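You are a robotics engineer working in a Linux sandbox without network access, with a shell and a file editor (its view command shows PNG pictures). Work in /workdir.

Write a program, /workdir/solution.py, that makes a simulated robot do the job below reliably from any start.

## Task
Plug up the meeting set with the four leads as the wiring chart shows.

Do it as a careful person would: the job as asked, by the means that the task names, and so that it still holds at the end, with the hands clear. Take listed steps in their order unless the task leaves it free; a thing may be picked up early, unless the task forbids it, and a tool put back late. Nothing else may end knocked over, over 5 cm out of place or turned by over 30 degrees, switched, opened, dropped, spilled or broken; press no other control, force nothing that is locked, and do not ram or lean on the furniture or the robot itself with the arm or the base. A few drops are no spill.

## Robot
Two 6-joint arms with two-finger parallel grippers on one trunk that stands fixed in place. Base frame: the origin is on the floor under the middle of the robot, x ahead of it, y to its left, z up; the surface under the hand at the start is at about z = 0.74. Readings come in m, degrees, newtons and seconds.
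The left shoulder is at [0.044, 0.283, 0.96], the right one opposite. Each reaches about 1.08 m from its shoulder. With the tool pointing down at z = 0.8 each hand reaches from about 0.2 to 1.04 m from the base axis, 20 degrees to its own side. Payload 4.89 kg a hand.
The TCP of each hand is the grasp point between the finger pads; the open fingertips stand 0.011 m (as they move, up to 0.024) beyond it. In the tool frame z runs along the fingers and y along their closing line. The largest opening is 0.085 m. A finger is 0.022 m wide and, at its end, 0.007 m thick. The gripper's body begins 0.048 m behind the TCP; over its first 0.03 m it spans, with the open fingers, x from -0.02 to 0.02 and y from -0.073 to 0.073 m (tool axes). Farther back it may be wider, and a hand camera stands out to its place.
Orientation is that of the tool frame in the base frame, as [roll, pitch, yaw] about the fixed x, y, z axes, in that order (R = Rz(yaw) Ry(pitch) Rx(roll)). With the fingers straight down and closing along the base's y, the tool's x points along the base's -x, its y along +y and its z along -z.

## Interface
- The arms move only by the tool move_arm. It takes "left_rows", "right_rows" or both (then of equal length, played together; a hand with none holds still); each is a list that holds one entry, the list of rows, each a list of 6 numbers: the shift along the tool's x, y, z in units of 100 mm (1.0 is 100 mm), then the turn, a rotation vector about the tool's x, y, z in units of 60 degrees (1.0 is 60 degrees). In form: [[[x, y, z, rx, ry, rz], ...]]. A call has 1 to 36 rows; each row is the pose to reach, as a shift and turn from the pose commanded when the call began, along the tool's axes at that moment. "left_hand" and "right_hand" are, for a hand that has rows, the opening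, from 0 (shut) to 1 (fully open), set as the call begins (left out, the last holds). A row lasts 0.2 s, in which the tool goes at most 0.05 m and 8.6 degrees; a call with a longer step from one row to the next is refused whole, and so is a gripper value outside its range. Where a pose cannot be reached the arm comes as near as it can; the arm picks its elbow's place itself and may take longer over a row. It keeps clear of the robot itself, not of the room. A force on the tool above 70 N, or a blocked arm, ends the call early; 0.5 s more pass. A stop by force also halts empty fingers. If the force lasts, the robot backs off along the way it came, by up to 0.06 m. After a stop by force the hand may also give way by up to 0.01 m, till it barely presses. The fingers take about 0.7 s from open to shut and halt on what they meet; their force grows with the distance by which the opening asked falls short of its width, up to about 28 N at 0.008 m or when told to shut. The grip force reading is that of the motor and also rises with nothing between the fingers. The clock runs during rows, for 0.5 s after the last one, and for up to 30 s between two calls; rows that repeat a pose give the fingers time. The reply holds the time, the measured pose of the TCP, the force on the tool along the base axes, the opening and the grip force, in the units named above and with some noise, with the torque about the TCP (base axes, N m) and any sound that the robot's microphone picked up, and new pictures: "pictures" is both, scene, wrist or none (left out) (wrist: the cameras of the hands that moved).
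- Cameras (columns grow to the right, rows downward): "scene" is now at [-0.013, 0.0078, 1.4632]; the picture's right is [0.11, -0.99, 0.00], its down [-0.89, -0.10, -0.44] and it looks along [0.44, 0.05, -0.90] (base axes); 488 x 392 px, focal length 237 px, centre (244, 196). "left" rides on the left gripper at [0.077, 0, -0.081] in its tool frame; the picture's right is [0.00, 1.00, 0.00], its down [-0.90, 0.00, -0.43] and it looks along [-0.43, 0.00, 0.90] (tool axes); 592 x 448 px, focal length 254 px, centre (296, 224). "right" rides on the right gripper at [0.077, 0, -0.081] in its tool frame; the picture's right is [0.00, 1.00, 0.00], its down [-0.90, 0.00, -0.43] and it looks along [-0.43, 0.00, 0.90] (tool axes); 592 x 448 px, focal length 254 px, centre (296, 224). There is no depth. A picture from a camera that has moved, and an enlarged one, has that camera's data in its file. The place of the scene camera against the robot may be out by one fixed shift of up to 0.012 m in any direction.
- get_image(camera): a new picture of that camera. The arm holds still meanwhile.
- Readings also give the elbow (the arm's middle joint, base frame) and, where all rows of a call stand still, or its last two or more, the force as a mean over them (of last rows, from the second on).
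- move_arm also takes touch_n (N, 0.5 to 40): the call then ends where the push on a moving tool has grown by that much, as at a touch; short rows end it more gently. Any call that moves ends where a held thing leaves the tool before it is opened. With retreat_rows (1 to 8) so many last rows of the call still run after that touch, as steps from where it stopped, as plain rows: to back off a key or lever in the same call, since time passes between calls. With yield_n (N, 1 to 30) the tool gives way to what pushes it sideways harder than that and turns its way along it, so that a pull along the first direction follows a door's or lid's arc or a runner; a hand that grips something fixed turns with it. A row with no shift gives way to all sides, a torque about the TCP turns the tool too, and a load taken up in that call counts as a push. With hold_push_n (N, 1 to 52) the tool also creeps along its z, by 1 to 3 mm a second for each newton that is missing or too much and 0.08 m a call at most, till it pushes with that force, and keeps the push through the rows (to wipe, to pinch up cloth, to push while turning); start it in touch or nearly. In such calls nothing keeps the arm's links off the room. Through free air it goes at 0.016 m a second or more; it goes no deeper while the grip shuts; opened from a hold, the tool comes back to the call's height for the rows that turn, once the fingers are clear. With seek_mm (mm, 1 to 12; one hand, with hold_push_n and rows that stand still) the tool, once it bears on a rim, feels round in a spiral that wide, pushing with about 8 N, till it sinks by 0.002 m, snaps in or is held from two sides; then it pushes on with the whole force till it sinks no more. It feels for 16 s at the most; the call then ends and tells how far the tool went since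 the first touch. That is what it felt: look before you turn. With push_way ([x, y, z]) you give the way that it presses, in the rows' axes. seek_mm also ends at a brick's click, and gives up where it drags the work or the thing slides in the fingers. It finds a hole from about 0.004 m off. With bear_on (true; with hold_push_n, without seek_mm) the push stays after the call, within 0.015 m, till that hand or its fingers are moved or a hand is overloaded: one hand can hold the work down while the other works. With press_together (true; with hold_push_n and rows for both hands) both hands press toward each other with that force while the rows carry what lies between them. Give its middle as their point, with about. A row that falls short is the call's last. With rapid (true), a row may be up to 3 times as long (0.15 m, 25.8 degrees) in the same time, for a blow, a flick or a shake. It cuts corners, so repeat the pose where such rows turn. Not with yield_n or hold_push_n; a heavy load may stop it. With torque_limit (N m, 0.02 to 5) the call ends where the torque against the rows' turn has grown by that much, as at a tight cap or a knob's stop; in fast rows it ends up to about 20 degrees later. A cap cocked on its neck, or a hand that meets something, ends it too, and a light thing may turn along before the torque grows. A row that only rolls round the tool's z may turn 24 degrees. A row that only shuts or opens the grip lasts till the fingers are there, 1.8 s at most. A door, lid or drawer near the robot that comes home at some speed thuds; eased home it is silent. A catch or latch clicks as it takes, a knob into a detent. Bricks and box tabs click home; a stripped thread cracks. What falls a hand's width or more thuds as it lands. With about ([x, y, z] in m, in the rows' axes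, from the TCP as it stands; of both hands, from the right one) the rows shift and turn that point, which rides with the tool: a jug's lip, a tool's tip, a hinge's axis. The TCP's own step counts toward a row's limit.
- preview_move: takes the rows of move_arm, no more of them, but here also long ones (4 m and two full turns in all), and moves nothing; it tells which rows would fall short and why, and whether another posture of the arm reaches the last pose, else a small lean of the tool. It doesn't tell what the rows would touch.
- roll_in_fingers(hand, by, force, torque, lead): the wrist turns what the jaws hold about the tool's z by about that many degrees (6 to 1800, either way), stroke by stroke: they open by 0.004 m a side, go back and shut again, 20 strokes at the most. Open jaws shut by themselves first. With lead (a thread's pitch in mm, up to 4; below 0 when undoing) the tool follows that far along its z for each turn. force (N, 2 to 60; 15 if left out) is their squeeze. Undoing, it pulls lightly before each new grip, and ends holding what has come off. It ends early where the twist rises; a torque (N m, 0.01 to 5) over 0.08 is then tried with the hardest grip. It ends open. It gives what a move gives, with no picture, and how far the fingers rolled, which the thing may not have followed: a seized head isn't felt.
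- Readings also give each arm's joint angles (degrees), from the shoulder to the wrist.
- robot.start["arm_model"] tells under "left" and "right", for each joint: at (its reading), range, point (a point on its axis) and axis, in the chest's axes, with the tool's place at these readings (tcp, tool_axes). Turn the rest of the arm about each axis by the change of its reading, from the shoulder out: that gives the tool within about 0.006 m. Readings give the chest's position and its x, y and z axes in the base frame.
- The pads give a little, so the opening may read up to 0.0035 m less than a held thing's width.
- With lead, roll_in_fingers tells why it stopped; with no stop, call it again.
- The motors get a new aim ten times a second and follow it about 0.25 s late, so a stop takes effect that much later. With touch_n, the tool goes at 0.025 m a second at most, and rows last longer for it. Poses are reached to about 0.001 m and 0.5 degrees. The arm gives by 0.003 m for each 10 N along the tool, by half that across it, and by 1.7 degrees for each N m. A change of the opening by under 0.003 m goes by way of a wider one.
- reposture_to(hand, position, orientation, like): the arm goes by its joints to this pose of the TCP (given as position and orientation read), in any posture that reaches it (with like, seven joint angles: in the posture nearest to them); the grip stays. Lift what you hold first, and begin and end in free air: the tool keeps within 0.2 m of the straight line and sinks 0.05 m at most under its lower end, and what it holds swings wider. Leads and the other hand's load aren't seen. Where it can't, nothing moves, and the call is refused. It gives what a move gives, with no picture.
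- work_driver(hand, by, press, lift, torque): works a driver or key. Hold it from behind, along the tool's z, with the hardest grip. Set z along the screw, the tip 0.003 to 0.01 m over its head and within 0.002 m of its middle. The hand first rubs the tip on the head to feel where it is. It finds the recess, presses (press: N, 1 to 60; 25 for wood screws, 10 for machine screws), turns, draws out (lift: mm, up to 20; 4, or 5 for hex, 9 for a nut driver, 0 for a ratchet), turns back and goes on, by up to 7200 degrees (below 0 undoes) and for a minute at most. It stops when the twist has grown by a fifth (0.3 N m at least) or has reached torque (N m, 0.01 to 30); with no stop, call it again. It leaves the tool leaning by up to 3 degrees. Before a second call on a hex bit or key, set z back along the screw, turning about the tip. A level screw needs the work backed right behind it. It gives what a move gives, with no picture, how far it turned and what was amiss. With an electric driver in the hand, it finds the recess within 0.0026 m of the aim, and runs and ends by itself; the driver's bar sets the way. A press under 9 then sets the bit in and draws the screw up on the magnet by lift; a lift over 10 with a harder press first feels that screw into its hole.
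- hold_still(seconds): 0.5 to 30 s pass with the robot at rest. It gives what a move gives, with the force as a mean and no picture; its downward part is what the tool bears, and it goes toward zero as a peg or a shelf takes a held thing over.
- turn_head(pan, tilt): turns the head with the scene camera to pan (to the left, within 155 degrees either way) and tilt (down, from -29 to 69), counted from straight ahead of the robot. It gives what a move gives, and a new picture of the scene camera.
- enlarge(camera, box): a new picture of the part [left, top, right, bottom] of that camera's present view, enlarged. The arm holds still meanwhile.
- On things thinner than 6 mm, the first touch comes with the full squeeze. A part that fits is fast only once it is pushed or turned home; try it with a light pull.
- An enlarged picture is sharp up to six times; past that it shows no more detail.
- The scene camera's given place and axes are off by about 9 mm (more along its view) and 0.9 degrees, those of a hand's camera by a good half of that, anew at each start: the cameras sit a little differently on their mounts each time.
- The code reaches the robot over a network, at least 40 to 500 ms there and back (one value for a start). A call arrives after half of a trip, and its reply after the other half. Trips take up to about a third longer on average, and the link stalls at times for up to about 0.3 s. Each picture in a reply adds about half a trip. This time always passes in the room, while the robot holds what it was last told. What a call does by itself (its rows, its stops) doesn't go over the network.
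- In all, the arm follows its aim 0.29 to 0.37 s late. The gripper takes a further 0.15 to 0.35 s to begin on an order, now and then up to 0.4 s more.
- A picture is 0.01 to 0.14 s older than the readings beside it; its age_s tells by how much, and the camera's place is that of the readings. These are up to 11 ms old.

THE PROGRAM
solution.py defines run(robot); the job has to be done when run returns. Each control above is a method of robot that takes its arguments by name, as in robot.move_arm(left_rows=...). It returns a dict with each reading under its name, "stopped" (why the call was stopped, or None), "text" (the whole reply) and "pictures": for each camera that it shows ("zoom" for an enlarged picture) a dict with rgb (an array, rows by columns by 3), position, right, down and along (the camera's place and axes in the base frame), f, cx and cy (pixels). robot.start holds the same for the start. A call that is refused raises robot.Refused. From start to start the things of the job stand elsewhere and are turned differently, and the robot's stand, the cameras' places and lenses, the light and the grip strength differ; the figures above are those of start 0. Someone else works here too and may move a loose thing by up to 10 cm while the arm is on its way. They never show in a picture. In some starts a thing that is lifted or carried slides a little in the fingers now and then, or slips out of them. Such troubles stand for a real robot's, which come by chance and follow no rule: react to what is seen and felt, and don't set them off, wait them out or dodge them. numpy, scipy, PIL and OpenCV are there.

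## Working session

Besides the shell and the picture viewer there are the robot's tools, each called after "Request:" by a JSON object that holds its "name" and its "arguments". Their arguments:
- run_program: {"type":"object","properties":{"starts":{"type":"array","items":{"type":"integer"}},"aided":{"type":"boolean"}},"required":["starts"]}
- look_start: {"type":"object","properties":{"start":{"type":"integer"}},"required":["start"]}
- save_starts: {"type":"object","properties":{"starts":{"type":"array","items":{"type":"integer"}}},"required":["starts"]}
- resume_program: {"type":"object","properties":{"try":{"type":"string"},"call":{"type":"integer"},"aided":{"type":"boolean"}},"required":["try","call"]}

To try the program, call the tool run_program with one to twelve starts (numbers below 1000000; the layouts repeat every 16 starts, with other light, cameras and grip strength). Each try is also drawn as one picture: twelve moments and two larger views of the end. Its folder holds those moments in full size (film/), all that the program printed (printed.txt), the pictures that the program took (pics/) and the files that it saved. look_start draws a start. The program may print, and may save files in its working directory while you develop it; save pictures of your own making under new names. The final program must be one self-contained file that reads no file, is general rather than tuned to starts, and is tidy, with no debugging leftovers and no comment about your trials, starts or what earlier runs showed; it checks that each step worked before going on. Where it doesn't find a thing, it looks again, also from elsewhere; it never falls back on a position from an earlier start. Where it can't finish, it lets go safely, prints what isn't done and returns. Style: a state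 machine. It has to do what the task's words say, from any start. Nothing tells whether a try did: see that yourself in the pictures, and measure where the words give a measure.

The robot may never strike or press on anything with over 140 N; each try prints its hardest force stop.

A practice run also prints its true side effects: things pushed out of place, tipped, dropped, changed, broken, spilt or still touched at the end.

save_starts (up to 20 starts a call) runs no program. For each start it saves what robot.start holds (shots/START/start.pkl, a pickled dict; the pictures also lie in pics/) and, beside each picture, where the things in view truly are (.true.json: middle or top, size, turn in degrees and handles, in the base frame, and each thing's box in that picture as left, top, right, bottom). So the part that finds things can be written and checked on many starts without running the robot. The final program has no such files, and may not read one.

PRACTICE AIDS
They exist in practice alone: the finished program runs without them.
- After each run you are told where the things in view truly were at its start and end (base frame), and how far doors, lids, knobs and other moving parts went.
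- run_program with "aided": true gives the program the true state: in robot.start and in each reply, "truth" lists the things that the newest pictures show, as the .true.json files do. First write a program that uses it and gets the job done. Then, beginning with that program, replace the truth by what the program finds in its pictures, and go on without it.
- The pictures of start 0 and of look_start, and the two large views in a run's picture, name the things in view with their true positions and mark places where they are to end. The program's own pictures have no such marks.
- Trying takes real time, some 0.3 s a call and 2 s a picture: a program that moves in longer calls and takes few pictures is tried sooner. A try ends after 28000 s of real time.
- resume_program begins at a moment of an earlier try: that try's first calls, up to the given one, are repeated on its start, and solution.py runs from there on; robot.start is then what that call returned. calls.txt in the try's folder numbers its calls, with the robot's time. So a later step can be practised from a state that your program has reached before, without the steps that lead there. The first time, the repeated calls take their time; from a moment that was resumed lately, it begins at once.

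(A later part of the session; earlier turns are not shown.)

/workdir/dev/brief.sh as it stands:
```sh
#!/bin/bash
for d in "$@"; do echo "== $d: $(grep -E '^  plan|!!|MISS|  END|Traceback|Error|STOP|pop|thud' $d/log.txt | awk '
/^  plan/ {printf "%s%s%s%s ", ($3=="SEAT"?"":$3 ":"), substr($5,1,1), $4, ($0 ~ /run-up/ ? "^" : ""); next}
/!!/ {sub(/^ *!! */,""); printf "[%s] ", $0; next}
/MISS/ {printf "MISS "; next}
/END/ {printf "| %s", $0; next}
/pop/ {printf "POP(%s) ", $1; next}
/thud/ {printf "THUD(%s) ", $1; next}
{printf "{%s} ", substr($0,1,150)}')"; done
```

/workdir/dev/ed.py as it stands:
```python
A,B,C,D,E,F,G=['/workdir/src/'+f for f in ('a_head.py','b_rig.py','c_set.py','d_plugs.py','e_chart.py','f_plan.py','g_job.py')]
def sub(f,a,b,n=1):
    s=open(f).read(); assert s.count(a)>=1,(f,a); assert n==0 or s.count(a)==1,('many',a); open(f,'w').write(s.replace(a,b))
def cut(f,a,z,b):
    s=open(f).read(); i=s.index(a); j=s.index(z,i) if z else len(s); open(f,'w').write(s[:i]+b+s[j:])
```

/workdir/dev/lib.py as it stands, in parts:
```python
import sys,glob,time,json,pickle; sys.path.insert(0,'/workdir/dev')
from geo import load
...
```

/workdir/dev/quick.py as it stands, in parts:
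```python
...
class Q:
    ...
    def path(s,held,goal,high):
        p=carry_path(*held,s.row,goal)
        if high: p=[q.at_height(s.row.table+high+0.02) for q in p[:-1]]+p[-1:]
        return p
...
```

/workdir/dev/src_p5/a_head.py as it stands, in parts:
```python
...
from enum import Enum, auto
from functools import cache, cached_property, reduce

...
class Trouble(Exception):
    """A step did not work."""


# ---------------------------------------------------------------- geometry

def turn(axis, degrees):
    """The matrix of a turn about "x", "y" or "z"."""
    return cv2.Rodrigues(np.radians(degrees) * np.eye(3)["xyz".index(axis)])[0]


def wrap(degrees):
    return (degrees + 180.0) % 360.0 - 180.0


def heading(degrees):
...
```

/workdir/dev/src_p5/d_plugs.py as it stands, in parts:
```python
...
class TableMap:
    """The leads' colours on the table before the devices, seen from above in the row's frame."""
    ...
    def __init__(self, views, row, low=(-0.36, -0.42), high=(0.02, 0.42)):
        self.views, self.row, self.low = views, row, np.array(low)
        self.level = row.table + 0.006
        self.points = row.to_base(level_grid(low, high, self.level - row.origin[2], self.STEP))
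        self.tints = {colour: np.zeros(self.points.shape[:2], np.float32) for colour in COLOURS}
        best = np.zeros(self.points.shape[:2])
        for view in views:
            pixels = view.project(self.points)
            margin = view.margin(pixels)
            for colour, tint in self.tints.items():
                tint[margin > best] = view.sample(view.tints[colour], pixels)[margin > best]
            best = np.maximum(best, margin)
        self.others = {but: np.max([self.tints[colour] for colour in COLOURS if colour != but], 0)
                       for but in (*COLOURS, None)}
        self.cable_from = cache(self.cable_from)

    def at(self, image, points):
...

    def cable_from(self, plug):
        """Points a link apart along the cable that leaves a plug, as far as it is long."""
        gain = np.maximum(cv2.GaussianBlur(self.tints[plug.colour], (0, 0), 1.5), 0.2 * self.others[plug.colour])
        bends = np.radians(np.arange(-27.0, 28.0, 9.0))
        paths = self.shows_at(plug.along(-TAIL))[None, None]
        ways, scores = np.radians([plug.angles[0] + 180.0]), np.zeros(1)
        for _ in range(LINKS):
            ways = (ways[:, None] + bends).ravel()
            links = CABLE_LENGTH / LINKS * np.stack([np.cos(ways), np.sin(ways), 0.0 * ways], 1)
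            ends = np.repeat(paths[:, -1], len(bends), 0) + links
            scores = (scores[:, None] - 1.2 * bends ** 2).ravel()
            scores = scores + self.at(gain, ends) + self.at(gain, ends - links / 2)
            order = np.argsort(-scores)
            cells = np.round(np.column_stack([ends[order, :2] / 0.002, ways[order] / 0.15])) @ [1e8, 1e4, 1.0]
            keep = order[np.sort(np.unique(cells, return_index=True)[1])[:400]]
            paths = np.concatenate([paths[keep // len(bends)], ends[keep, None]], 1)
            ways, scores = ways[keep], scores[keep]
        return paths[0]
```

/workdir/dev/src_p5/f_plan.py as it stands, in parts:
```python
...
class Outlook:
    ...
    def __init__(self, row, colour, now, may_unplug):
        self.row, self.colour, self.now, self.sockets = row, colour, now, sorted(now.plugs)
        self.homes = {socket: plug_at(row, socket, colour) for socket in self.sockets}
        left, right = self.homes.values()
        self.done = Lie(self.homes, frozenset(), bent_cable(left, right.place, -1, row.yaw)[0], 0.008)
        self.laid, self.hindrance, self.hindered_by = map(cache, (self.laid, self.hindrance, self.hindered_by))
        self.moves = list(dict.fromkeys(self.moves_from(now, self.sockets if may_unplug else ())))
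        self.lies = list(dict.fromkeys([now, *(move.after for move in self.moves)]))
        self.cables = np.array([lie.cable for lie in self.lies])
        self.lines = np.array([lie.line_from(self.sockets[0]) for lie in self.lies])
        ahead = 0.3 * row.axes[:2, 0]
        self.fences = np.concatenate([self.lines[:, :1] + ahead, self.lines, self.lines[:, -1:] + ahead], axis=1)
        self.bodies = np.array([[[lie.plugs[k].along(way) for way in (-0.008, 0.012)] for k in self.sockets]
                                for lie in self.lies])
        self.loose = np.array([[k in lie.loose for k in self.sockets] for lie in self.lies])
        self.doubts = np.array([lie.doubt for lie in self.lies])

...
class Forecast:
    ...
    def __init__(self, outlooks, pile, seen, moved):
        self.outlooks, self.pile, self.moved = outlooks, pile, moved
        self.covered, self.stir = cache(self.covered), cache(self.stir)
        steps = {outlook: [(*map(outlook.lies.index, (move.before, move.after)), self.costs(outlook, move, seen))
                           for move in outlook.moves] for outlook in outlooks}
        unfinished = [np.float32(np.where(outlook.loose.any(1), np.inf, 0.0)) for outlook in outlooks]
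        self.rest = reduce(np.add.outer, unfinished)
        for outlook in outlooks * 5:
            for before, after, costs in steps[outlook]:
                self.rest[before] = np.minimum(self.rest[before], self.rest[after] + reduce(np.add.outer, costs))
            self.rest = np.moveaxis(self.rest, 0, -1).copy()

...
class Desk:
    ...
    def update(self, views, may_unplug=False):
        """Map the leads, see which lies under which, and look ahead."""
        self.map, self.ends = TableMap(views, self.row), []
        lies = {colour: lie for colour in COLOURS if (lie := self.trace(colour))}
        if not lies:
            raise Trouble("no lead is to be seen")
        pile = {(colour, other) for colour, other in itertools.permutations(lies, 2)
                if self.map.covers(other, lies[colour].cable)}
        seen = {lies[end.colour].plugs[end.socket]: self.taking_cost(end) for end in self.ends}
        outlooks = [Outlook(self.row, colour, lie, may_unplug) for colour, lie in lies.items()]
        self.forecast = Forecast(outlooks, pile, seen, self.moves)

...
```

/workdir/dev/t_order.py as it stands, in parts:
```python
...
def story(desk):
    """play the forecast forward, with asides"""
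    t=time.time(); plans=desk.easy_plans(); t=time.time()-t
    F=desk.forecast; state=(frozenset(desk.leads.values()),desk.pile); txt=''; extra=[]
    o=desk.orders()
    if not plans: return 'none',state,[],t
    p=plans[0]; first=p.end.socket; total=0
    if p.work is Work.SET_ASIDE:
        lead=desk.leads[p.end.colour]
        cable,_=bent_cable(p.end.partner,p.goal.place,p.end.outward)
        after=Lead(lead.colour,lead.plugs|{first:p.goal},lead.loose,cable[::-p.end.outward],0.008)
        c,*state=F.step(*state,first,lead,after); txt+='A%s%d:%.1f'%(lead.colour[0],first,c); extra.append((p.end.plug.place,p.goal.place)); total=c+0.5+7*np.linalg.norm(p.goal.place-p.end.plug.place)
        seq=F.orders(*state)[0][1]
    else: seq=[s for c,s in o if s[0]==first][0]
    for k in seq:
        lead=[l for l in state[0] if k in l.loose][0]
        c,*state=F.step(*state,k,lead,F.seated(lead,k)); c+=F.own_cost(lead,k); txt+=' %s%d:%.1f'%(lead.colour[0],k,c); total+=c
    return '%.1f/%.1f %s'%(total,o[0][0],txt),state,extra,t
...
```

Request:
{"name": "run_program", "arguments": {"starts": [69,70,71,74,77,78,79,80,84,92,104,105]}}

```text
start 69: the simulator could not run this start; take another

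start 70: the program ran to its end; ended at 898 s after 307 calls; force stops 0; side effects: none; picture: runs/034_start70/film.png
truly, at the start (base frame, m): blue lead middle [0.351, 0.03, 0.743]; blue plug middle [0.42, 0.118, 0.746], turned -62.0 degrees; blue plug middle [0.463, 0.039, 0.746], turned -63.0 degrees; yellow lead middle [0.366, 0.301, 0.742]; yellow plug middle [0.473, 0.275, 0.745], turned -127.0 degrees; yellow plug middle [0.419, 0.203, 0.745], turned -127.0 degrees; red lead middle [0.409, -0.221, 0.743]; red plug middle [0.519, -0.204, 0.745], turned -105.0 degrees; red plug middle [0.496, -0.291, 0.745], turned -105.0 degrees; green lead middle [0.366, -0.082, 0.743]; green plug middle [0.473, -0.078, 0.746], turned -111.0 degrees; green plug middle [0.449, -0.151, 0.746], turned -108.0 degrees; grey travel mouse middle [0.61, -0.445, 0.751], turned -82.0 degrees; blue mailer left lid wing middle [0.623, -0.539, 0.741], turned to 0.0 degrees (shut 90.0, open 0.0); blue mailer left back ear middle [0.532, -0.529, 0.741], turned to 0.0 degrees (shut 90.0, open 0.0); blue mailer left inner wall middle [0.443, -0.451, 0.741], turned to 0.0 degrees (shut 90.0, open 0.0)
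truly, at the end (base frame, m): blue lead middle [0.446, 0.148, 0.757]; blue plug middle [0.536, 0.25, 0.772], turned -90.0 degrees; blue plug middle [0.536, 0.047, 0.772], turned -90.0 degrees; yellow lead middle [0.438, 0.072, 0.757]; yellow plug middle [0.534, 0.145, 0.772], turned -90.0 degrees; yellow plug middle [0.534, -0.001, 0.772], turned -90.0 degrees; red lead middle [0.437, -0.114, 0.757]; red plug middle [0.535, -0.049, 0.772], turned -90.0 degrees; red plug middle [0.535, -0.18, 0.772], turned -90.0 degrees; green lead middle [0.444, -0.195, 0.757]; green plug middle [0.534, -0.097, 0.772], turned -89.0 degrees; green plug middle [0.535, -0.293, 0.772], turned -90.0 degrees; blue mailer front wall middle [0.353, -0.65, 0.741], turned to 0.0 degrees (shut 90.0, open 0.0); blue mailer right front ear middle [0.354, -0.771, 0.741], turned to -0.0 degrees (shut 90.0, open 0.0); blue mailer middle [0.443, -0.65, 0.741], turned -90.0 degrees; blue mailer left front ear middle [0.354, -0.529, 0.741], turned to -0.0 degrees (shut 90.0, open 0.0)
truly, parts that move: blue mailer left lid wing turns from 90 (shut) to 0 (open) degrees: 0 at the start, 0 to 0 on the way, 0 at the end; blue mailer left back ear turns from 90 (shut) to 0 (open) degrees: 0 at the start, 0 to 0 on the way, 0 at the end; blue mailer left inner wall turns from 90 (shut) to 0 (open) degrees: 0 at the start, 0 to 0 on the way, 0 at the end; blue mailer front wall turns from 90 (shut) to 0 (open) degrees: 0 at the start, 0 to 0 on the way, 0 at the end; blue mailer left front ear turns from 90 (shut) to 0 (open) degrees: -0 at the start, -0 to -0 on the way, -0 at the end; blue mailer right outer wall turns from 90 (shut) to 0 (open) degrees: -0 at the start, -0 to -0 on the way, -0 at the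 end; blue mailer left outer wall turns from 90 (shut) to 0 (open) degrees: -0 at the start, -0 to -0 on the way, -0 at the end; blue mailer back wall turns from 90 (shut) to 0 (open) degrees: -0 at the start, -0 to -0 on the way, -0 at the end
All eight plugs are home.

start 71: the program ran to its end; ended at 782 s after 280 calls; force stops 0; side effects: none; picture: runs/034_start71/film.png
truly, at the start (base frame, m): blue lead middle [0.464, 0.006, 0.743]; blue plug middle [0.563, 0.06, 0.746], turned -85.0 degrees; blue plug middle [0.57, -0.03, 0.746], turned -85.0 degrees; yellow lead middle [0.427, 0.232, 0.743]; yellow plug middle [0.528, 0.275, 0.745], turned -90.0 degrees; yellow plug middle [0.528, 0.185, 0.745], turned -90.0 degrees; red lead middle [0.43, -0.319, 0.743]; red plug middle [0.52, -0.254, 0.745], turned -78.0 degrees; red plug middle [0.538, -0.342, 0.745], turned -78.0 degrees; green lead middle [0.448, -0.129, 0.743]; green plug middle [0.547, -0.078, 0.746], turned -87.0 degrees; green plug middle [0.552, -0.168, 0.746], turned -87.0 degrees; grey travel mouse middle [0.66, -0.445, 0.751], turned -82.0 degrees; blue mailer left inner wall middle [0.493, -0.451, 0.741], turned to 0.0 degrees (shut 90.0, open 0.0); blue mailer left wall top middle [0.493, -0.485, 0.741], turned to 0.0 degrees (shut 90.0, open 0.0); blue mailer left back ear middle [0.582, -0.529, 0.741], turned to 0.0 degrees (shut 90.0, open 0.0)
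truly, at the end (base frame, m): blue lead middle [0.495, 0.147, 0.759]; blue plug middle [0.586, 0.25, 0.772], turned -90.0 degrees; blue plug middle [0.586, 0.047, 0.772], turned -90.0 degrees; yellow lead middle [0.488, 0.072, 0.757]; yellow plug middle [0.584, -0.001, 0.772], turned -90.0 degrees; red lead middle [0.487, -0.115, 0.757]; red plug middle [0.584, -0.18, 0.772], turned -90.0 degrees; green lead middle [0.494, -0.195, 0.758]; green plug middle [0.584, -0.097, 0.772], turned -90.0 degrees; green plug middle [0.584, -0.293, 0.772], turned -90.0 degrees; blue mailer front wall middle [0.402, -0.65, 0.741], turned to 0.0 degrees (shut 90.0, open 0.0); blue mailer right front ear middle [0.403, -0.771, 0.741], turned to -0.0 degrees (shut 90.0, open 0.0); blue mailer left front ear middle [0.403, -0.529, 0.741], turned to -0.0 degrees (shut 90.0, open 0.0); blue mailer middle [0.493, -0.65, 0.741], turned -90.0 degrees; blue mailer right outer wall middle [0.493, -0.78, 0.741], turned to -0.0 degrees (shut 90.0, open 0.0); blue mailer right wall top middle [0.493, -0.815, 0.741], turned to 0.0 degrees (shut 90.0, open 0.0)
truly, parts that move: blue mailer left inner wall turns from 90 (shut) to 0 (open) degrees: 0 at the start, 0 to 0 on the way, 0 at the end; blue mailer left wall top turns from 90 (shut) to 0 (open) degrees: 0 at the start, 0 to 0 on the way, 0 at the end; blue mailer left back ear turns from 90 (shut) to 0 (open) degrees: 0 at the start, 0 to 0 on the way, 0 at the end; blue mailer front wall turns from 90 (shut) to 0 (open) degrees: 0 at the start, 0 to 0 on the way, 0 at the end; blue mailer right front ear turns from 90 (shut) to 0 (open) degrees: -0 at the start, -0 to -0 on the way, -0 at the end; blue mailer left front ear turns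 from 90 (shut) to 0 (open) degrees: -0 at the start, -0 to -0 on the way, -0 at the end; blue mailer left outer wall turns from 90 (shut) to 0 (open) degrees: -0 at the start, -0 to -0 on the way, -0 at the end; blue mailer right outer wall turns from 90 (shut) to 0 (open) degrees: -0 at the start, -0 to -0 on the way, -0 at the end
All eight plugs are home.

start 74: the program ran to its end; ended at 586 s after 209 calls; force stops 0; side effects: none; picture: runs/034_start74/film.png
truly, at the start (base frame, m): blue lead middle [0.453, -0.032, 0.743]; blue plug middle [0.553, 0.019, 0.746], turned -86.0 degrees; blue plug middle [0.559, -0.07, 0.746], turned -86.0 degrees; yellow lead middle [0.377, 0.062, 0.743]; yellow plug middle [0.449, 0.146, 0.745], turned -64.0 degrees; yellow plug middle [0.488, 0.065, 0.745], turned -64.0 degrees; red lead middle [0.322, -0.215, 0.741]; red plug middle [0.433, -0.209, 0.745], turned -111.0 degrees; red plug middle [0.401, -0.293, 0.745], turned -111.0 degrees; green lead middle [0.469, -0.267, 0.748]; green plug middle [0.529, -0.173, 0.746], turned -59.0 degrees; green plug middle [0.575, -0.25, 0.746], turned -59.0 degrees; grey travel mouse middle [0.66, -0.545, 0.751], turned -82.0 degrees; blue mailer left inner wall middle [0.493, -0.551, 0.741], turned to 0.0 degrees (shut 90.0, open 0.0); blue mailer left wall top middle [0.493, -0.585, 0.741], turned to 0.0 degrees (shut 90.0, open 0.0); blue mailer left back ear middle [0.582, -0.629, 0.741], turned to 0.0 degrees (shut 90.0, open 0.0)
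truly, at the end (base frame, m): blue lead middle [0.496, 0.048, 0.756]; blue plug middle [0.586, 0.15, 0.772], turned -90.0 degrees; blue plug middle [0.587, -0.053, 0.772], turned -90.0 degrees; yellow lead middle [0.488, -0.028, 0.757]; yellow plug middle [0.584, 0.045, 0.772], turned -90.0 degrees; yellow plug middle [0.585, -0.101, 0.772], turned -90.0 degrees; red lead middle [0.486, -0.215, 0.758]; red plug middle [0.584, -0.149, 0.772], turned -90.0 degrees; red plug middle [0.585, -0.28, 0.772], turned -90.0 degrees; green lead middle [0.494, -0.297, 0.757]; green plug middle [0.584, -0.197, 0.772], turned -90.0 degrees; green plug middle [0.584, -0.393, 0.772], turned -90.0 degrees; blue mailer front wall middle [0.402, -0.75, 0.741], turned to 0.0 degrees (shut 90.0, open 0.0); blue mailer left front ear middle [0.403, -0.629, 0.741], turned to -0.0 degrees (shut 90.0, open 0.0); blue mailer right front ear middle [0.403, -0.871, 0.741], turned to -0.0 degrees (shut 90.0, open 0.0); blue mailer middle [0.493, -0.75, 0.741], turned -90.0 degrees
truly, parts that move: blue mailer left inner wall turns from 90 (shut) to 0 (open) degrees: 0 at the start, 0 to 0 on the way, 0 at the end; blue mailer left wall top turns from 90 (shut) to 0 (open) degrees: 0 at the start, 0 to 0 on the way, 0 at the end; blue mailer left back ear turns from 90 (shut) to 0 (open) degrees: 0 at the start, 0 to 0 on the way, 0 at the end; blue mailer front wall turns from 90 (shut) to 0 (open) degrees: 0 at the start, 0 to 0 on the way, 0 at the end; blue mailer left front ear turns from 90 (shut) to 0 (open) degrees: -0 at the start, -0 to -0 on the way, -0 at the end; blue mailer right front ear turns from 90 (shut) to 0 (open) degrees: -0 at the start, -0 to -0 on the way, -0 at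 the end; blue mailer left outer wall turns from 90 (shut) to 0 (open) degrees: -0 at the start, -0 to -0 on the way, -0 at the end
All eight plugs are home.

start 77: the program ran to its end; ended at 626 s after 202 calls; force stops 0; side effects: none; picture: runs/034_start77/film.png
truly, at the start (base frame, m): blue lead middle [0.381, 0.052, 0.743]; blue plug middle [0.485, 0.095, 0.746], turned -91.0 degrees; blue plug middle [0.483, 0.005, 0.746], turned -91.0 degrees; yellow lead middle [0.369, 0.208, 0.743]; yellow plug middle [0.467, 0.258, 0.745], turned -87.0 degrees; yellow plug middle [0.472, 0.168, 0.745], turned -87.0 degrees; red lead middle [0.309, -0.21, 0.743]; red plug middle [0.421, -0.213, 0.746], turned -113.0 degrees; red plug middle [0.382, -0.293, 0.745], turned -115.0 degrees; green lead middle [0.417, -0.147, 0.743]; green plug middle [0.494, -0.067, 0.746], turned -68.0 degrees; green plug middle [0.529, -0.15, 0.746], turned -69.0 degrees; grey travel mouse middle [0.61, -0.445, 0.751], turned -82.0 degrees; blue mailer left lid wing middle [0.623, -0.539, 0.741], turned to 0.0 degrees (shut 90.0, open 0.0); blue mailer left back ear middle [0.532, -0.529, 0.741], turned to 0.0 degrees (shut 90.0, open 0.0); blue mailer left inner wall middle [0.443, -0.451, 0.741], turned to 0.0 degrees (shut 90.0, open 0.0)
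truly, at the end (base frame, m): blue lead middle [0.445, 0.147, 0.759]; blue plug middle [0.536, 0.25, 0.772], turned -90.0 degrees; blue plug middle [0.536, 0.047, 0.772], turned -90.0 degrees; yellow lead middle [0.438, 0.072, 0.756]; yellow plug middle [0.534, 0.145, 0.772], turned -90.0 degrees; yellow plug middle [0.535, -0.001, 0.772], turned -90.0 degrees; red lead middle [0.437, -0.114, 0.758]; red plug middle [0.534, -0.049, 0.773], turned -90.0 degrees; red plug middle [0.535, -0.18, 0.772], turned -90.0 degrees; green lead middle [0.444, -0.194, 0.757]; green plug middle [0.535, -0.097, 0.772], turned -90.0 degrees; green plug middle [0.535, -0.293, 0.772], turned -90.0 degrees; blue mailer front wall middle [0.353, -0.65, 0.741], turned to 0.0 degrees (shut 90.0, open 0.0); blue mailer right front ear middle [0.354, -0.771, 0.741], turned to -0.0 degrees (shut 90.0, open 0.0); blue mailer middle [0.443, -0.65, 0.741], turned -90.0 degrees; blue mailer left front ear middle [0.354, -0.529, 0.741], turned to -0.0 degrees (shut 90.0, open 0.0)
truly, parts that move: blue mailer left lid wing turns from 90 (shut) to 0 (open) degrees: 0 at the start, 0 to 0 on the way, 0 at the end; blue mailer left back ear turns from 90 (shut) to 0 (open) degrees: 0 at the start, 0 to 0 on the way, 0 at the end; blue mailer left inner wall turns from 90 (shut) to 0 (open) degrees: 0 at the start, 0 to 0 on the way, 0 at the end; blue mailer front wall turns from 90 (shut) to 0 (open) degrees: 0 at the start, 0 to 0 on the way, 0 at the end; blue mailer left front ear turns from 90 (shut) to 0 (open) degrees: -0 at the start, -0 to -0 on the way, -0 at the end; blue mailer right outer wall turns from 90 (shut) to 0 (open) degrees: -0 at the start, -0 to -0 on the way, -0 at the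 end; blue mailer left outer wall turns from 90 (shut) to 0 (open) degrees: -0 at the start, -0 to -0 on the way, -0 at the end; blue mailer back wall turns from 90 (shut) to 0 (open) degrees: -0 at the start, -0 to -0 on the way, -0 at the end
All eight plugs are home.

start 78: the program ran to its end; ended at 891 s after 249 calls; force stops 0; side effects: none; picture: runs/034_start78/film.png
truly, at the start (base frame, m): blue lead middle [0.403, 0.121, 0.744]; blue plug middle [0.508, 0.159, 0.746], turned -94.0 degrees; blue plug middle [0.503, 0.07, 0.746], turned -93.0 degrees; yellow lead middle [0.362, 0.169, 0.743]; yellow plug middle [0.468, 0.199, 0.745], turned -97.0 degrees; yellow plug middle [0.456, 0.11, 0.745], turned -99.0 degrees; red lead middle [0.403, -0.154, 0.743]; red plug middle [0.5, -0.09, 0.745], turned -89.0 degrees; red plug middle [0.502, -0.18, 0.745], turned -89.0 degrees; green lead middle [0.329, -0.042, 0.743]; green plug middle [0.433, -0.005, 0.746], turned -94.0 degrees; green plug middle [0.427, -0.094, 0.746], turned -94.0 degrees; wiring chart middle [0.802, 0.042, 0.873], turned -98.0 degrees; grey travel mouse middle [0.61, -0.395, 0.751], turned -82.0 degrees; blue mailer left inner wall middle [0.443, -0.401, 0.741], turned to 0.0 degrees (shut 90.0, open 0.0); blue mailer left lid wing middle [0.623, -0.49, 0.741], turned to 0.0 degrees (shut 90.0, open 0.0)
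truly, at the end (base frame, m): blue lead middle [0.445, 0.198, 0.76]; blue plug middle [0.537, 0.3, 0.772], turned -90.0 degrees; blue plug middle [0.537, 0.097, 0.772], turned -90.0 degrees; yellow lead middle [0.438, 0.122, 0.757]; yellow plug middle [0.534, 0.195, 0.772], turned -90.0 degrees; yellow plug middle [0.534, 0.049, 0.772], turned -90.0 degrees; red lead middle [0.439, -0.079, 0.756]; red plug middle [0.534, 0.001, 0.772], turned -90.0 degrees; red plug middle [0.534, -0.13, 0.771], turned -90.0 degrees; green lead middle [0.444, -0.145, 0.756]; green plug middle [0.534, -0.047, 0.772], turned -89.0 degrees; green plug middle [0.534, -0.243, 0.772], turned -90.0 degrees; blue mailer right front ear middle [0.353, -0.721, 0.741], turned to -0.0 degrees (shut 90.0, open 0.0); blue mailer front wall middle [0.352, -0.6, 0.741], turned to 0.0 degrees (shut 90.0, open 0.0); blue mailer right outer wall middle [0.443, -0.73, 0.741], turned to -0.0 degrees (shut 90.0, open 0.0); blue mailer right wall top middle [0.443, -0.765, 0.741], turned to 0.0 degrees (shut 90.0, open 0.0)
truly, parts that move: blue mailer left inner wall turns from 90 (shut) to 0 (open) degrees: 0 at the start, 0 to 0 on the way, 0 at the end; blue mailer left lid wing turns from 90 (shut) to 0 (open) degrees: 0 at the start, 0 to 0 on the way, 0 at the end; blue mailer front wall turns from 90 (shut) to 0 (open) degrees: 0 at the start, 0 to 0 on the way, 0 at the end; blue mailer right outer wall turns from 90 (shut) to 0 (open) degrees: -0 at the start, -0 to -0 on the way, -0 at the end; blue mailer left front ear turns from 90 (shut) to 0 (open) degrees: -0 at the start, -0 to -0 on the way, -0 at the end; blue mailer back wall turns from 90 (shut) to 0 (open) degrees: -0 at the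 start, -0 to -0 on the way, -0 at the end; blue mailer left outer wall turns from 90 (shut) to 0 (open) degrees: -0 at the start, -0 to -0 on the way, -0 at the end; blue mailer right back ear turns from 90 (shut) to 0 (open) degrees: 0 at the start, 0 to 0 on the way, 0 at the end
All eight plugs are home.

start 79: the simulator could not run this start; take another

start 80: the program did not end by itself; ended at 260 s after 113 calls; force stops 0; side effects: none; picture: runs/034_start80/film.png
truly, at the start (base frame, m): blue lead middle [0.317, 0.065, 0.743]; blue plug middle [0.415, 0.101, 0.746], turned -85.0 degrees; blue plug middle [0.423, 0.011, 0.746], turned -85.0 degrees; yellow lead middle [0.237, 0.23, 0.743]; yellow plug middle [0.335, 0.28, 0.745], turned -87.0 degrees; yellow plug middle [0.34, 0.19, 0.745], turned -87.0 degrees; red lead middle [0.275, -0.165, 0.743]; red plug middle [0.385, -0.177, 0.745], turned -120.0 degrees; red plug middle [0.34, -0.255, 0.745], turned -120.0 degrees; green lead middle [0.236, -0.083, 0.745]; green plug middle [0.302, 0.006, 0.746], turned -60.0 degrees; green plug middle [0.347, -0.072, 0.746], turned -61.0 degrees; wiring chart middle [0.683, 0.0, 0.873], turned -103.0 degrees; grey travel mouse middle [0.51, -0.395, 0.751], turned -82.0 degrees
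truly, at the end (base frame, m): blue lead middle [0.347, 0.205, 0.756]; blue plug middle [0.437, 0.3, 0.772], turned -90.0 degrees; blue plug middle [0.437, 0.097, 0.772], turned -90.0 degrees; yellow lead middle [0.328, 0.13, 0.75]; yellow plug middle [0.379, 0.275, 0.745], turned -31.0 degrees; yellow plug middle [0.434, 0.049, 0.772], turned -90.0 degrees; red lead middle [0.275, -0.165, 0.743]; red plug middle [0.385, -0.177, 0.745], turned -120.0 degrees; red plug middle [0.34, -0.255, 0.745], turned -120.0 degrees; green lead middle [0.236, -0.083, 0.745]; green plug middle [0.303, 0.004, 0.746], turned -63.0 degrees; green plug middle [0.347, -0.072, 0.746], turned -61.0 degrees; blue mailer right front ear middle [0.253, -0.721, 0.741], turned to -0.0 degrees (shut 90.0, open 0.0); blue mailer right outer wall middle [0.343, -0.73, 0.741], turned to -0.0 degrees (shut 90.0, open 0.0); blue mailer front wall middle [0.252, -0.6, 0.741], turned to 0.0 degrees (shut 90.0, open 0.0); blue mailer right wall top middle [0.343, -0.765, 0.741], turned to 0.0 degrees (shut 90.0, open 0.0)
truly, parts that move: blue mailer front wall turns from 90 (shut) to 0 (open) degrees: 0 at the start, 0 to 0 on the way, 0 at the end; blue mailer right back ear turns from 90 (shut) to 0 (open) degrees: 0 at the start, 0 to 0 on the way, 0 at the end; blue mailer back wall turns from 90 (shut) to 0 (open) degrees: -0 at the start, -0 to -0 on the way, -0 at the end; blue mailer right front ear turns from 90 (shut) to 0 (open) degrees: -0 at the start, -0 to -0 on the way, -0 at the end; blue mailer right outer wall turns from 90 (shut) to 0 (open) degrees: -0 at the start, -0 to -0 on the way, -0 at the end; blue mailer right inner wall turns from 90 (shut) to 0 (open) degrees: 0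 at the start, 0 to 0 on the way, 0 at the end; blue mailer left inner wall turns from 90 (shut) to 0 (open) degrees: 0 at the start, 0 to 0 on the way, 0 at the end; blue mailer left wall top turns from 90 (shut) to 0 (open) degrees: 0 at the start, 0 to 0 on the way, 0 at the end

start 84: the simulator could not run this start; take another

start 92: the program ran to its end; ended at 958 s after 303 calls; force stops 0; side effects: none; picture: runs/034_start92/film.png
truly, at the start (base frame, m): blue lead middle [0.35, 0.017, 0.743]; blue plug middle [0.457, 0.052, 0.746], turned -95.0 degrees; blue plug middle [0.448, -0.038, 0.746], turned -95.0 degrees; yellow lead middle [0.228, 0.083, 0.742]; yellow plug middle [0.337, 0.105, 0.745], turned -103.0 degrees; yellow plug middle [0.316, 0.016, 0.746], turned -102.0 degrees; red lead middle [0.362, -0.263, 0.743]; red plug middle [0.47, -0.288, 0.745], turned -125.0 degrees; red plug middle [0.415, -0.36, 0.745], turned -127.0 degrees; green lead middle [0.359, -0.191, 0.745]; green plug middle [0.415, -0.097, 0.746], turned -56.0 degrees; green plug middle [0.469, -0.171, 0.746], turned -57.0 degrees; grey travel mouse middle [0.56, -0.495, 0.751], turned -82.0 degrees; blue mailer left lid wing middle [0.573, -0.589, 0.741], turned to 0.0 degrees (shut 90.0, open 0.0); blue mailer left back ear middle [0.482, -0.579, 0.741], turned to 0.0 degrees (shut 90.0, open 0.0); leaflet middle [0.819, -0.7, 0.873], turned -90.0 degrees
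truly, at the end (base frame, m): blue lead middle [0.396, 0.098, 0.756]; blue plug middle [0.486, 0.2, 0.772], turned -90.0 degrees; blue plug middle [0.487, -0.003, 0.772], turned -90.0 degrees; yellow lead middle [0.388, 0.022, 0.757]; yellow plug middle [0.484, 0.095, 0.772], turned -90.0 degrees; yellow plug middle [0.485, -0.051, 0.772], turned -90.0 degrees; red lead middle [0.387, -0.163, 0.757]; red plug middle [0.485, -0.099, 0.772], turned -90.0 degrees; red plug middle [0.485, -0.23, 0.772], turned -90.0 degrees; green lead middle [0.394, -0.244, 0.76]; green plug middle [0.485, -0.147, 0.772], turned -90.0 degrees; green plug middle [0.485, -0.342, 0.772], turned -90.0 degrees; blue mailer front wall middle [0.303, -0.7, 0.741], turned to 0.0 degrees (shut 90.0, open 0.0); blue mailer middle [0.393, -0.7, 0.741], turned -90.0 degrees; blue mailer left front ear middle [0.304, -0.579, 0.741], turned to -0.0 degrees (shut 90.0, open 0.0); blue mailer right front ear middle [0.304, -0.821, 0.741], turned to -0.0 degrees (shut 90.0, open 0.0)
truly, parts that move: blue mailer left lid wing turns from 90 (shut) to 0 (open) degrees: 0 at the start, 0 to 0 on the way, 0 at the end; blue mailer left back ear turns from 90 (shut) to 0 (open) degrees: 0 at the start, 0 to 0 on the way, 0 at the end; blue mailer left outer wall turns from 90 (shut) to 0 (open) degrees: -0 at the start, -0 to -0 on the way, -0 at the end; blue mailer right outer wall turns from 90 (shut) to 0 (open) degrees: -0 at the start, -0 to -0 on the way, -0 at the end; blue mailer left wall top turns from 90 (shut) to 0 (open) degrees: 0 at the start, 0 to 0 on the way, 0 at the end; blue mailer front wall turns from 90 (shut) to 0 (open) degrees: 0 at the start, 0 to 0 on the way, 0 at the end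; blue mailer right front ear turns from 90 (shut) to 0 (open) degrees: -0 at the start, -0 to -0 on the way, -0 at the end; blue mailer left inner wall turns from 90 (shut) to 0 (open) degrees: 0 at the start, 0 to 0 on the way, 0 at the end
All eight plugs are home.

start 104: the program did not end by itself; ended at 219 s after 87 calls; force stops 0; side effects: blue lead b is still touched; picture: runs/034_start104/film.png
truly, at the start (base frame, m): blue lead middle [0.463, -0.183, 0.744]; blue plug middle [0.551, -0.121, 0.746], turned -76.0 degrees; blue plug middle [0.573, -0.208, 0.746], turned -76.0 degrees; yellow lead middle [0.426, 0.11, 0.743]; yellow plug middle [0.505, 0.188, 0.745], turned -69.0 degrees; yellow plug middle [0.537, 0.104, 0.745], turned -69.0 degrees; red lead middle [0.457, -0.289, 0.743]; red plug middle [0.568, -0.298, 0.745], turned -119.0 degrees; red plug middle [0.525, -0.377, 0.745], turned -119.0 degrees; green lead middle [0.371, -0.098, 0.743]; green plug middle [0.472, -0.053, 0.746], turned -90.0 degrees; green plug middle [0.473, -0.143, 0.746], turned -90.0 degrees; grey travel mouse middle [0.66, -0.545, 0.751], turned -82.0 degrees; blue mailer left inner wall middle [0.493, -0.551, 0.741], turned to 0.0 degrees (shut 90.0, open 0.0); blue mailer left wall top middle [0.493, -0.585, 0.741], turned to 0.0 degrees (shut 90.0, open 0.0); blue mailer left back ear middle [0.582, -0.629, 0.741], turned to 0.0 degrees (shut 90.0, open 0.0)
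truly, at the end (base frame, m): blue lead middle [0.455, 0.178, 0.755]; blue plug middle [0.586, 0.15, 0.772], turned -90.0 degrees; blue plug middle [0.456, 0.076, 0.766], turned -145.0 degrees; yellow lead middle [0.425, 0.099, 0.743]; yellow plug middle [0.529, 0.076, 0.745], turned -125.0 degrees; yellow plug middle [0.494, 0.015, 0.745], turned -117.0 degrees; red lead middle [0.457, -0.289, 0.743]; red plug middle [0.568, -0.298, 0.745], turned -119.0 degrees; red plug middle [0.525, -0.377, 0.745], turned -119.0 degrees; green lead middle [0.387, -0.075, 0.743]; green plug middle [0.466, -0.017, 0.746], turned -75.0 degrees; green plug middle [0.482, -0.038, 0.746], turned -50.0 degrees; blue mailer front wall middle [0.403, -0.75, 0.741], turned to 0.0 degrees (shut 90.0, open 0.0); blue mailer left front ear middle [0.404, -0.629, 0.741], turned to -0.0 degrees (shut 90.0, open 0.0); blue mailer right front ear middle [0.404, -0.871, 0.741], turned to -0.0 degrees (shut 90.0, open 0.0); blue mailer middle [0.493, -0.75, 0.741], turned -90.0 degrees
truly, parts that move: blue mailer left inner wall turns from 90 (shut) to 0 (open) degrees: 0 at the start, 0 to 0 on the way, 0 at the end; blue mailer left wall top turns from 90 (shut) to 0 (open) degrees: 0 at the start, 0 to 0 on the way, 0 at the end; blue mailer left back ear turns from 90 (shut) to 0 (open) degrees: 0 at the start, 0 to 0 on the way, 0 at the end; blue mailer front wall turns from 90 (shut) to 0 (open) degrees: 0 at the start, 0 to 0 on the way, 0 at the end; blue mailer left front ear turns from 90 (shut) to 0 (open) degrees: -0 at the start, -0 to -0 on the way, -0 at the end; blue mailer right front ear turns from 90 (shut) to 0 (open) degrees: -0 at the start, -0 to -0 on the way, -0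 at the end; blue mailer left outer wall turns from 90 (shut) to 0 (open) degrees: -0 at the start, -0 to -0 on the way, -0 at the end

start 105: the simulator could not run this start; take another
```

```bash
cd /workdir && dev/brief.sh runs/034_* | sed 's/{[^}]*}//g; s/SET_ASIDE:/~/g'; grep -h "  cpu" runs/034_start78/log.txt | tr '\n' ' '; echo; grep -h "  cpu" runs/032_start88/log.txt | tr '\n' ' '
```

```text
== runs/034_start104: ~y3 ~y1 b0 ~b2 
== runs/034_start105: ~y3 ~y1 b0 ~b2 ~g7 r4 r6 
== runs/034_start69: ~g7 g5 r4 ~g7 r6 g7 y3 
== runs/034_start70: g5  [carry stopped in row 8 (right hand): the held thing left the tool; the commanded pose is now the measured one] r4 ~r6 r6 ~b0 b2 y3 ~y1 b0 y1 g5^ g7 [inspect another lead is in the fingers' way] g7 [inspect another lead is in the fingers' way] FREE:g7 g7 |   END [0, 1, 2, 3, 4, 5, 6, 7] rounds 15 troubles 3 calls 307 t 898
== runs/034_start71: ~b0 b2 y3 ~y1 b0 [align the plug has moved too far in the fingers] y1 b0 MISS MISS ~g7 ~g5 r4 r6 g5^ g7 |   END [0, 1, 2, 3, 4, 5, 6, 7] rounds 13 troubles 1 calls 280 t 782
== runs/034_start74: b2 ~b0 ~y3 b0 y3 y1 g5 g7 r6 r4 |   END [0, 1, 2, 3, 4, 5, 6, 7] rounds 10 troubles 0 calls 209 t 586
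== runs/034_start77: b2 y3 y1 b0 g5 r4 MISS g7 r6 |   END [0, 1, 2, 3, 4, 5, 6, 7] rounds 8 troubles 0 calls 202 t 626
== runs/034_start78: b2 b0 g5 ~r4 ~r6 r4 r6 g7^ y1^ FREE:N3 y3 |   END [0, 1, 2, 3, 4, 5, 6, 7] rounds 11 troubles 0 calls 249 t 891
== runs/034_start79: g5 r4 ~r6 g7 r6 y3 ~y1 ~y1 
== runs/034_start80: ~b0 b2 y3 ~y1 b0 
== runs/034_start84: g7 ~g5 [grasp something is under a finger] ~y3 b0 b2 
== runs/034_start92: ~y1 ~g7 b0 ~y3 y1 ~y3 y3 b2 g5 r4 [inspect the plug cannot be taken as it lies] FREE:r4 r4 ~r6 g7 r6 |   END [0, 1, 2, 3, 4, 5, 6, 7] rounds 15 troubles 1 calls 303 t 958
  cpu 5.2   cpu 7.9   cpu 5.2   cpu 11.8   cpu 15.3   cpu 14.1   cpu 8.2   cpu 30.1   cpu 5.2 
  cpu 6.2   cpu 7.5   cpu 7.2   cpu 5.0 
```

```bash
cd /workdir && grep -E "^10(1[4-9]|2)" dev/p4.out; dev/brief.sh dev/sim/p4/s1019 dev/sim/p4/s1020 dev/sim/p4/s1023 | sed 's/{[^}]*}//g; s/SET_ASIDE:/~/g'
python3 - <<'E'
import sys; sys.path.insert(0,'/workdir/dev')
from ed import *
sub(A,'from functools import cache, cached_property, reduce','from functools import cached_property, reduce, wraps')
sub(A,'''    """A step did not work."""
''','''    """A step did not work."""


def remembered(method):
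    """Keeps a method's results for as long as its object lives."""
    @wraps(method)
    def look_up(self, *arguments):
        results = vars(self).setdefault("results", {})
        if (method, arguments) not in results:
            results[method, arguments] = method(self, *arguments)
        return results[method, arguments]

    return look_up
''')
sub(D,'''        self.cable_from = cache(self.cable_from)
''','')
sub(D,'''    def cable_from(self, plug):''','''    @remembered
    def cable_from(self, plug):''')
sub(F,'''        self.laid, self.hindrance, self.hindered_by = map(cache, (self.laid, self.hindrance, self.hindered_by))
''','')
sub(F,'''        self.covered, self.stir = cache(self.covered), cache(self.stir)
''','')
for n in ('laid','hindrance','hindered_by','covered','stir'): sub(F,'    def %s(self,'%n,'    @remembered\n    def %s(self,'%n)
sub(F,'''        self.map, self.ends = TableMap(views, self.row), []
''','''        self.map, self.ends, self.forecast = TableMap(views, self.row), [], None
''')
E
python3 dev/t_mem.py src runs/034_start78/desk*.pkl | tail -13;  python3 dev/t_mem.py src dev/first/L*.pkl | tail -16
```

```text
1014 ok home 8 rounds 10 troubles 0 free 0 aside 2 pops 0 slips 0 cpu 68 steps 27965 
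1015 ok home 8 rounds 18 troubles 5 free 2 aside 5 pops 0 slips 0 cpu 149 steps 41000 
1016 ok home 8 rounds 11 troubles 0 free 0 aside 3 pops 0 slips 0 cpu 77 steps 30219 
1017 ok home 8 rounds 11 troubles 0 free 0 aside 3 pops 0 slips 0 cpu 72 steps 30031 
1019 FAIL home 5 rounds 7 troubles 1 free 0 aside 1 pops 0 slips 1 cpu 91 steps 18489 TimeoutError('late')
1020 FAIL home 0 rounds 6 troubles 5 free 1 aside 0 pops 0 slips 1 cpu 129 steps 6317 TimeoutError('late')
1021 ok home 8 rounds 11 troubles 0 free 0 aside 3 pops 0 slips 0 cpu 97 steps 31788 
1022 ok home 8 rounds 11 troubles 0 free 0 aside 3 pops 0 slips 0 cpu 89 steps 29858 
1023 ok home 8 rounds 33 troubles 7 free 6 aside 5 pops 7 slips 1 cpu 321 steps 80953 
1024 ok home 8 rounds 10 troubles 0 free 1 aside 1 pops 0 slips 0 cpu 75 steps 30015 
1025 ok home 8 rounds 20 troubles 5 free 3 aside 3 pops 1 slips 1 cpu 173 steps 49100 
== dev/sim/p4/s1019: ~g7 g5 r4 g7  [carry the held thing left the tool] g7 r6 y3 [NUMERIC survey]       
== dev/sim/p4/s1020: g7  [carry the held thing left the tool] g7 [grasp something is under a finger] g7 [grasp something is under a finger] FREE:g7 g7 [grasp something is under a finger] g7 [grasp something is under a finger]    
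== dev/sim/p4/s1023: ~g7 r4  [carry the held thing left the tool] ~y3 r4 r6 g7 g5 [grasp the fingers shut to 23.1 mm] g5 [grasp the fingers shut to 22.9 mm] ~b0 FREE:g5 g5 [grasp something is under a finger] g5 b2 POP(#223) FREE:r6 r6^ y3 ~y1 b0 y1^ [inspect another lead is in the fingers' way] FREE:y1 y1 FREE:r4 POP(#454) ~r4^ POP(#482) y1 FREE:r4 r6^ UNPLUG:y1 POP(#587) [lay_down the held thing left the tool] y3 FREE:b0 b0 b2 [grasp the fingers shut to 17.2 mm] b2 r4 |   END [0, 1, 2, 3, 4, 5, 6, 7] rounds 33 troubles 7 calls 717 t 803
034_start78/desk0022.pkl (392, 488, 3) (54, 53, 57, 55) 7.8+0.0s rss 186 peak 220
034_start78/desk0040.pkl (392, 488, 3) (13, 53, 57, 50) 4.8+0.0s rss 175 peak 222
034_start78/desk0059.pkl (392, 488, 3) (1, 53, 53, 50) 3.9+0.0s rss 197 peak 222
034_start78/desk0077.pkl (392, 488, 3) (1, 53, 57, 13) 3.0+0.0s rss 178 peak 222
034_start78/desk0094.pkl (392, 488, 3) (1, 53, 56, 12) 3.4+0.0s rss 198 peak 222
034_start78/desk0111.pkl (392, 488, 3) (1, 53, 52, 12) 2.8+0.0s rss 198 peak 222
034_start78/desk0129.pkl (392, 488, 3) (1, 53, 14, 12) 2.1+0.0s rss 203 peak 222
034_start78/desk0147.pkl (392, 488, 3) (1, 53, 1, 12) 1.9+0.0s rss 191 peak 222
034_start78/desk0159.pkl (448, 592, 3) (26, 53, 28, 28) 3.3+0.6s rss 201 peak 222
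034_start78/desk0181.pkl (392, 488, 3) (1, 53, 1, 1) 1.7+0.0s rss 210 peak 222
034_start78/desk0199.pkl (392, 488, 3) (1, 14, 1, 1) 1.6+0.0s rss 190 peak 222
034_start78/desk0211.pkl (448, 592, 3) (26, 34, 28, 26) 3.0+0.4s rss 217 peak 222
034_start78/desk0222.pkl (392, 488, 3) (1, 14, 1, 1) 1.6+0.0s rss 217 peak 222
dev/first/L0.pkl (392, 488, 3) (53, 53, 54, 53) 7.0+0.0s rss 209 peak 212
dev/first/L1.pkl (392, 488, 3) (57, 53, 57, 57) 7.7+0.0s rss 248 peak 285
dev/first/L10.pkl (392, 488, 3) (53, 53, 49, 50) 6.8+0.0s rss 230 peak 285
dev/first/L11.pkl (392, 488, 3) (56, 51, 49, 58) 7.2+0.0s rss 281 peak 292
dev/first/L12.pkl (392, 488, 3) (51, 52, 56, 55) 6.7+0.0s rss 275 peak 292
dev/first/L13.pkl (392, 488, 3) (50, 49, 59, 50) 6.7+0.0s rss 268 peak 292
dev/first/L14.pkl (392, 488, 3) (55, 53, 53, 56) 5.3+0.0s rss 268 peak 301
dev/first/L15.pkl (392, 488, 3) (47, 51, 58, 53) 4.6+0.0s rss 269 peak 301
dev/first/L2.pkl (392, 488, 3) (55, 53, 54, 54) 4.8+0.0s rss 269 peak 301
dev/first/L3.pkl (392, 488, 3) (56, 52, 53, 51) 5.5+0.0s rss 273 peak 301
dev/first/L4.pkl (392, 488, 3) (50, 48, 49, 53) 4.2+0.0s rss 274 peak 301
dev/first/L5.pkl (392, 488, 3) (50, 51, 56, 54) 4.8+0.0s rss 274 peak 301
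dev/first/L6.pkl (392, 488, 3) (54, 50, 58, 50) 4.9+0.0s rss 274 peak 301
dev/first/L7.pkl (392, 488, 3) (53, 51, 54, 52) 4.4+0.0s rss 274 peak 301
dev/first/L8.pkl (392, 488, 3) (56, 48, 58, 61) 5.8+0.0s rss 274 peak 310
dev/first/L9.pkl (392, 488, 3) (58, 49, 56, 58) 7.3+0.0s rss 274 peak 310
```

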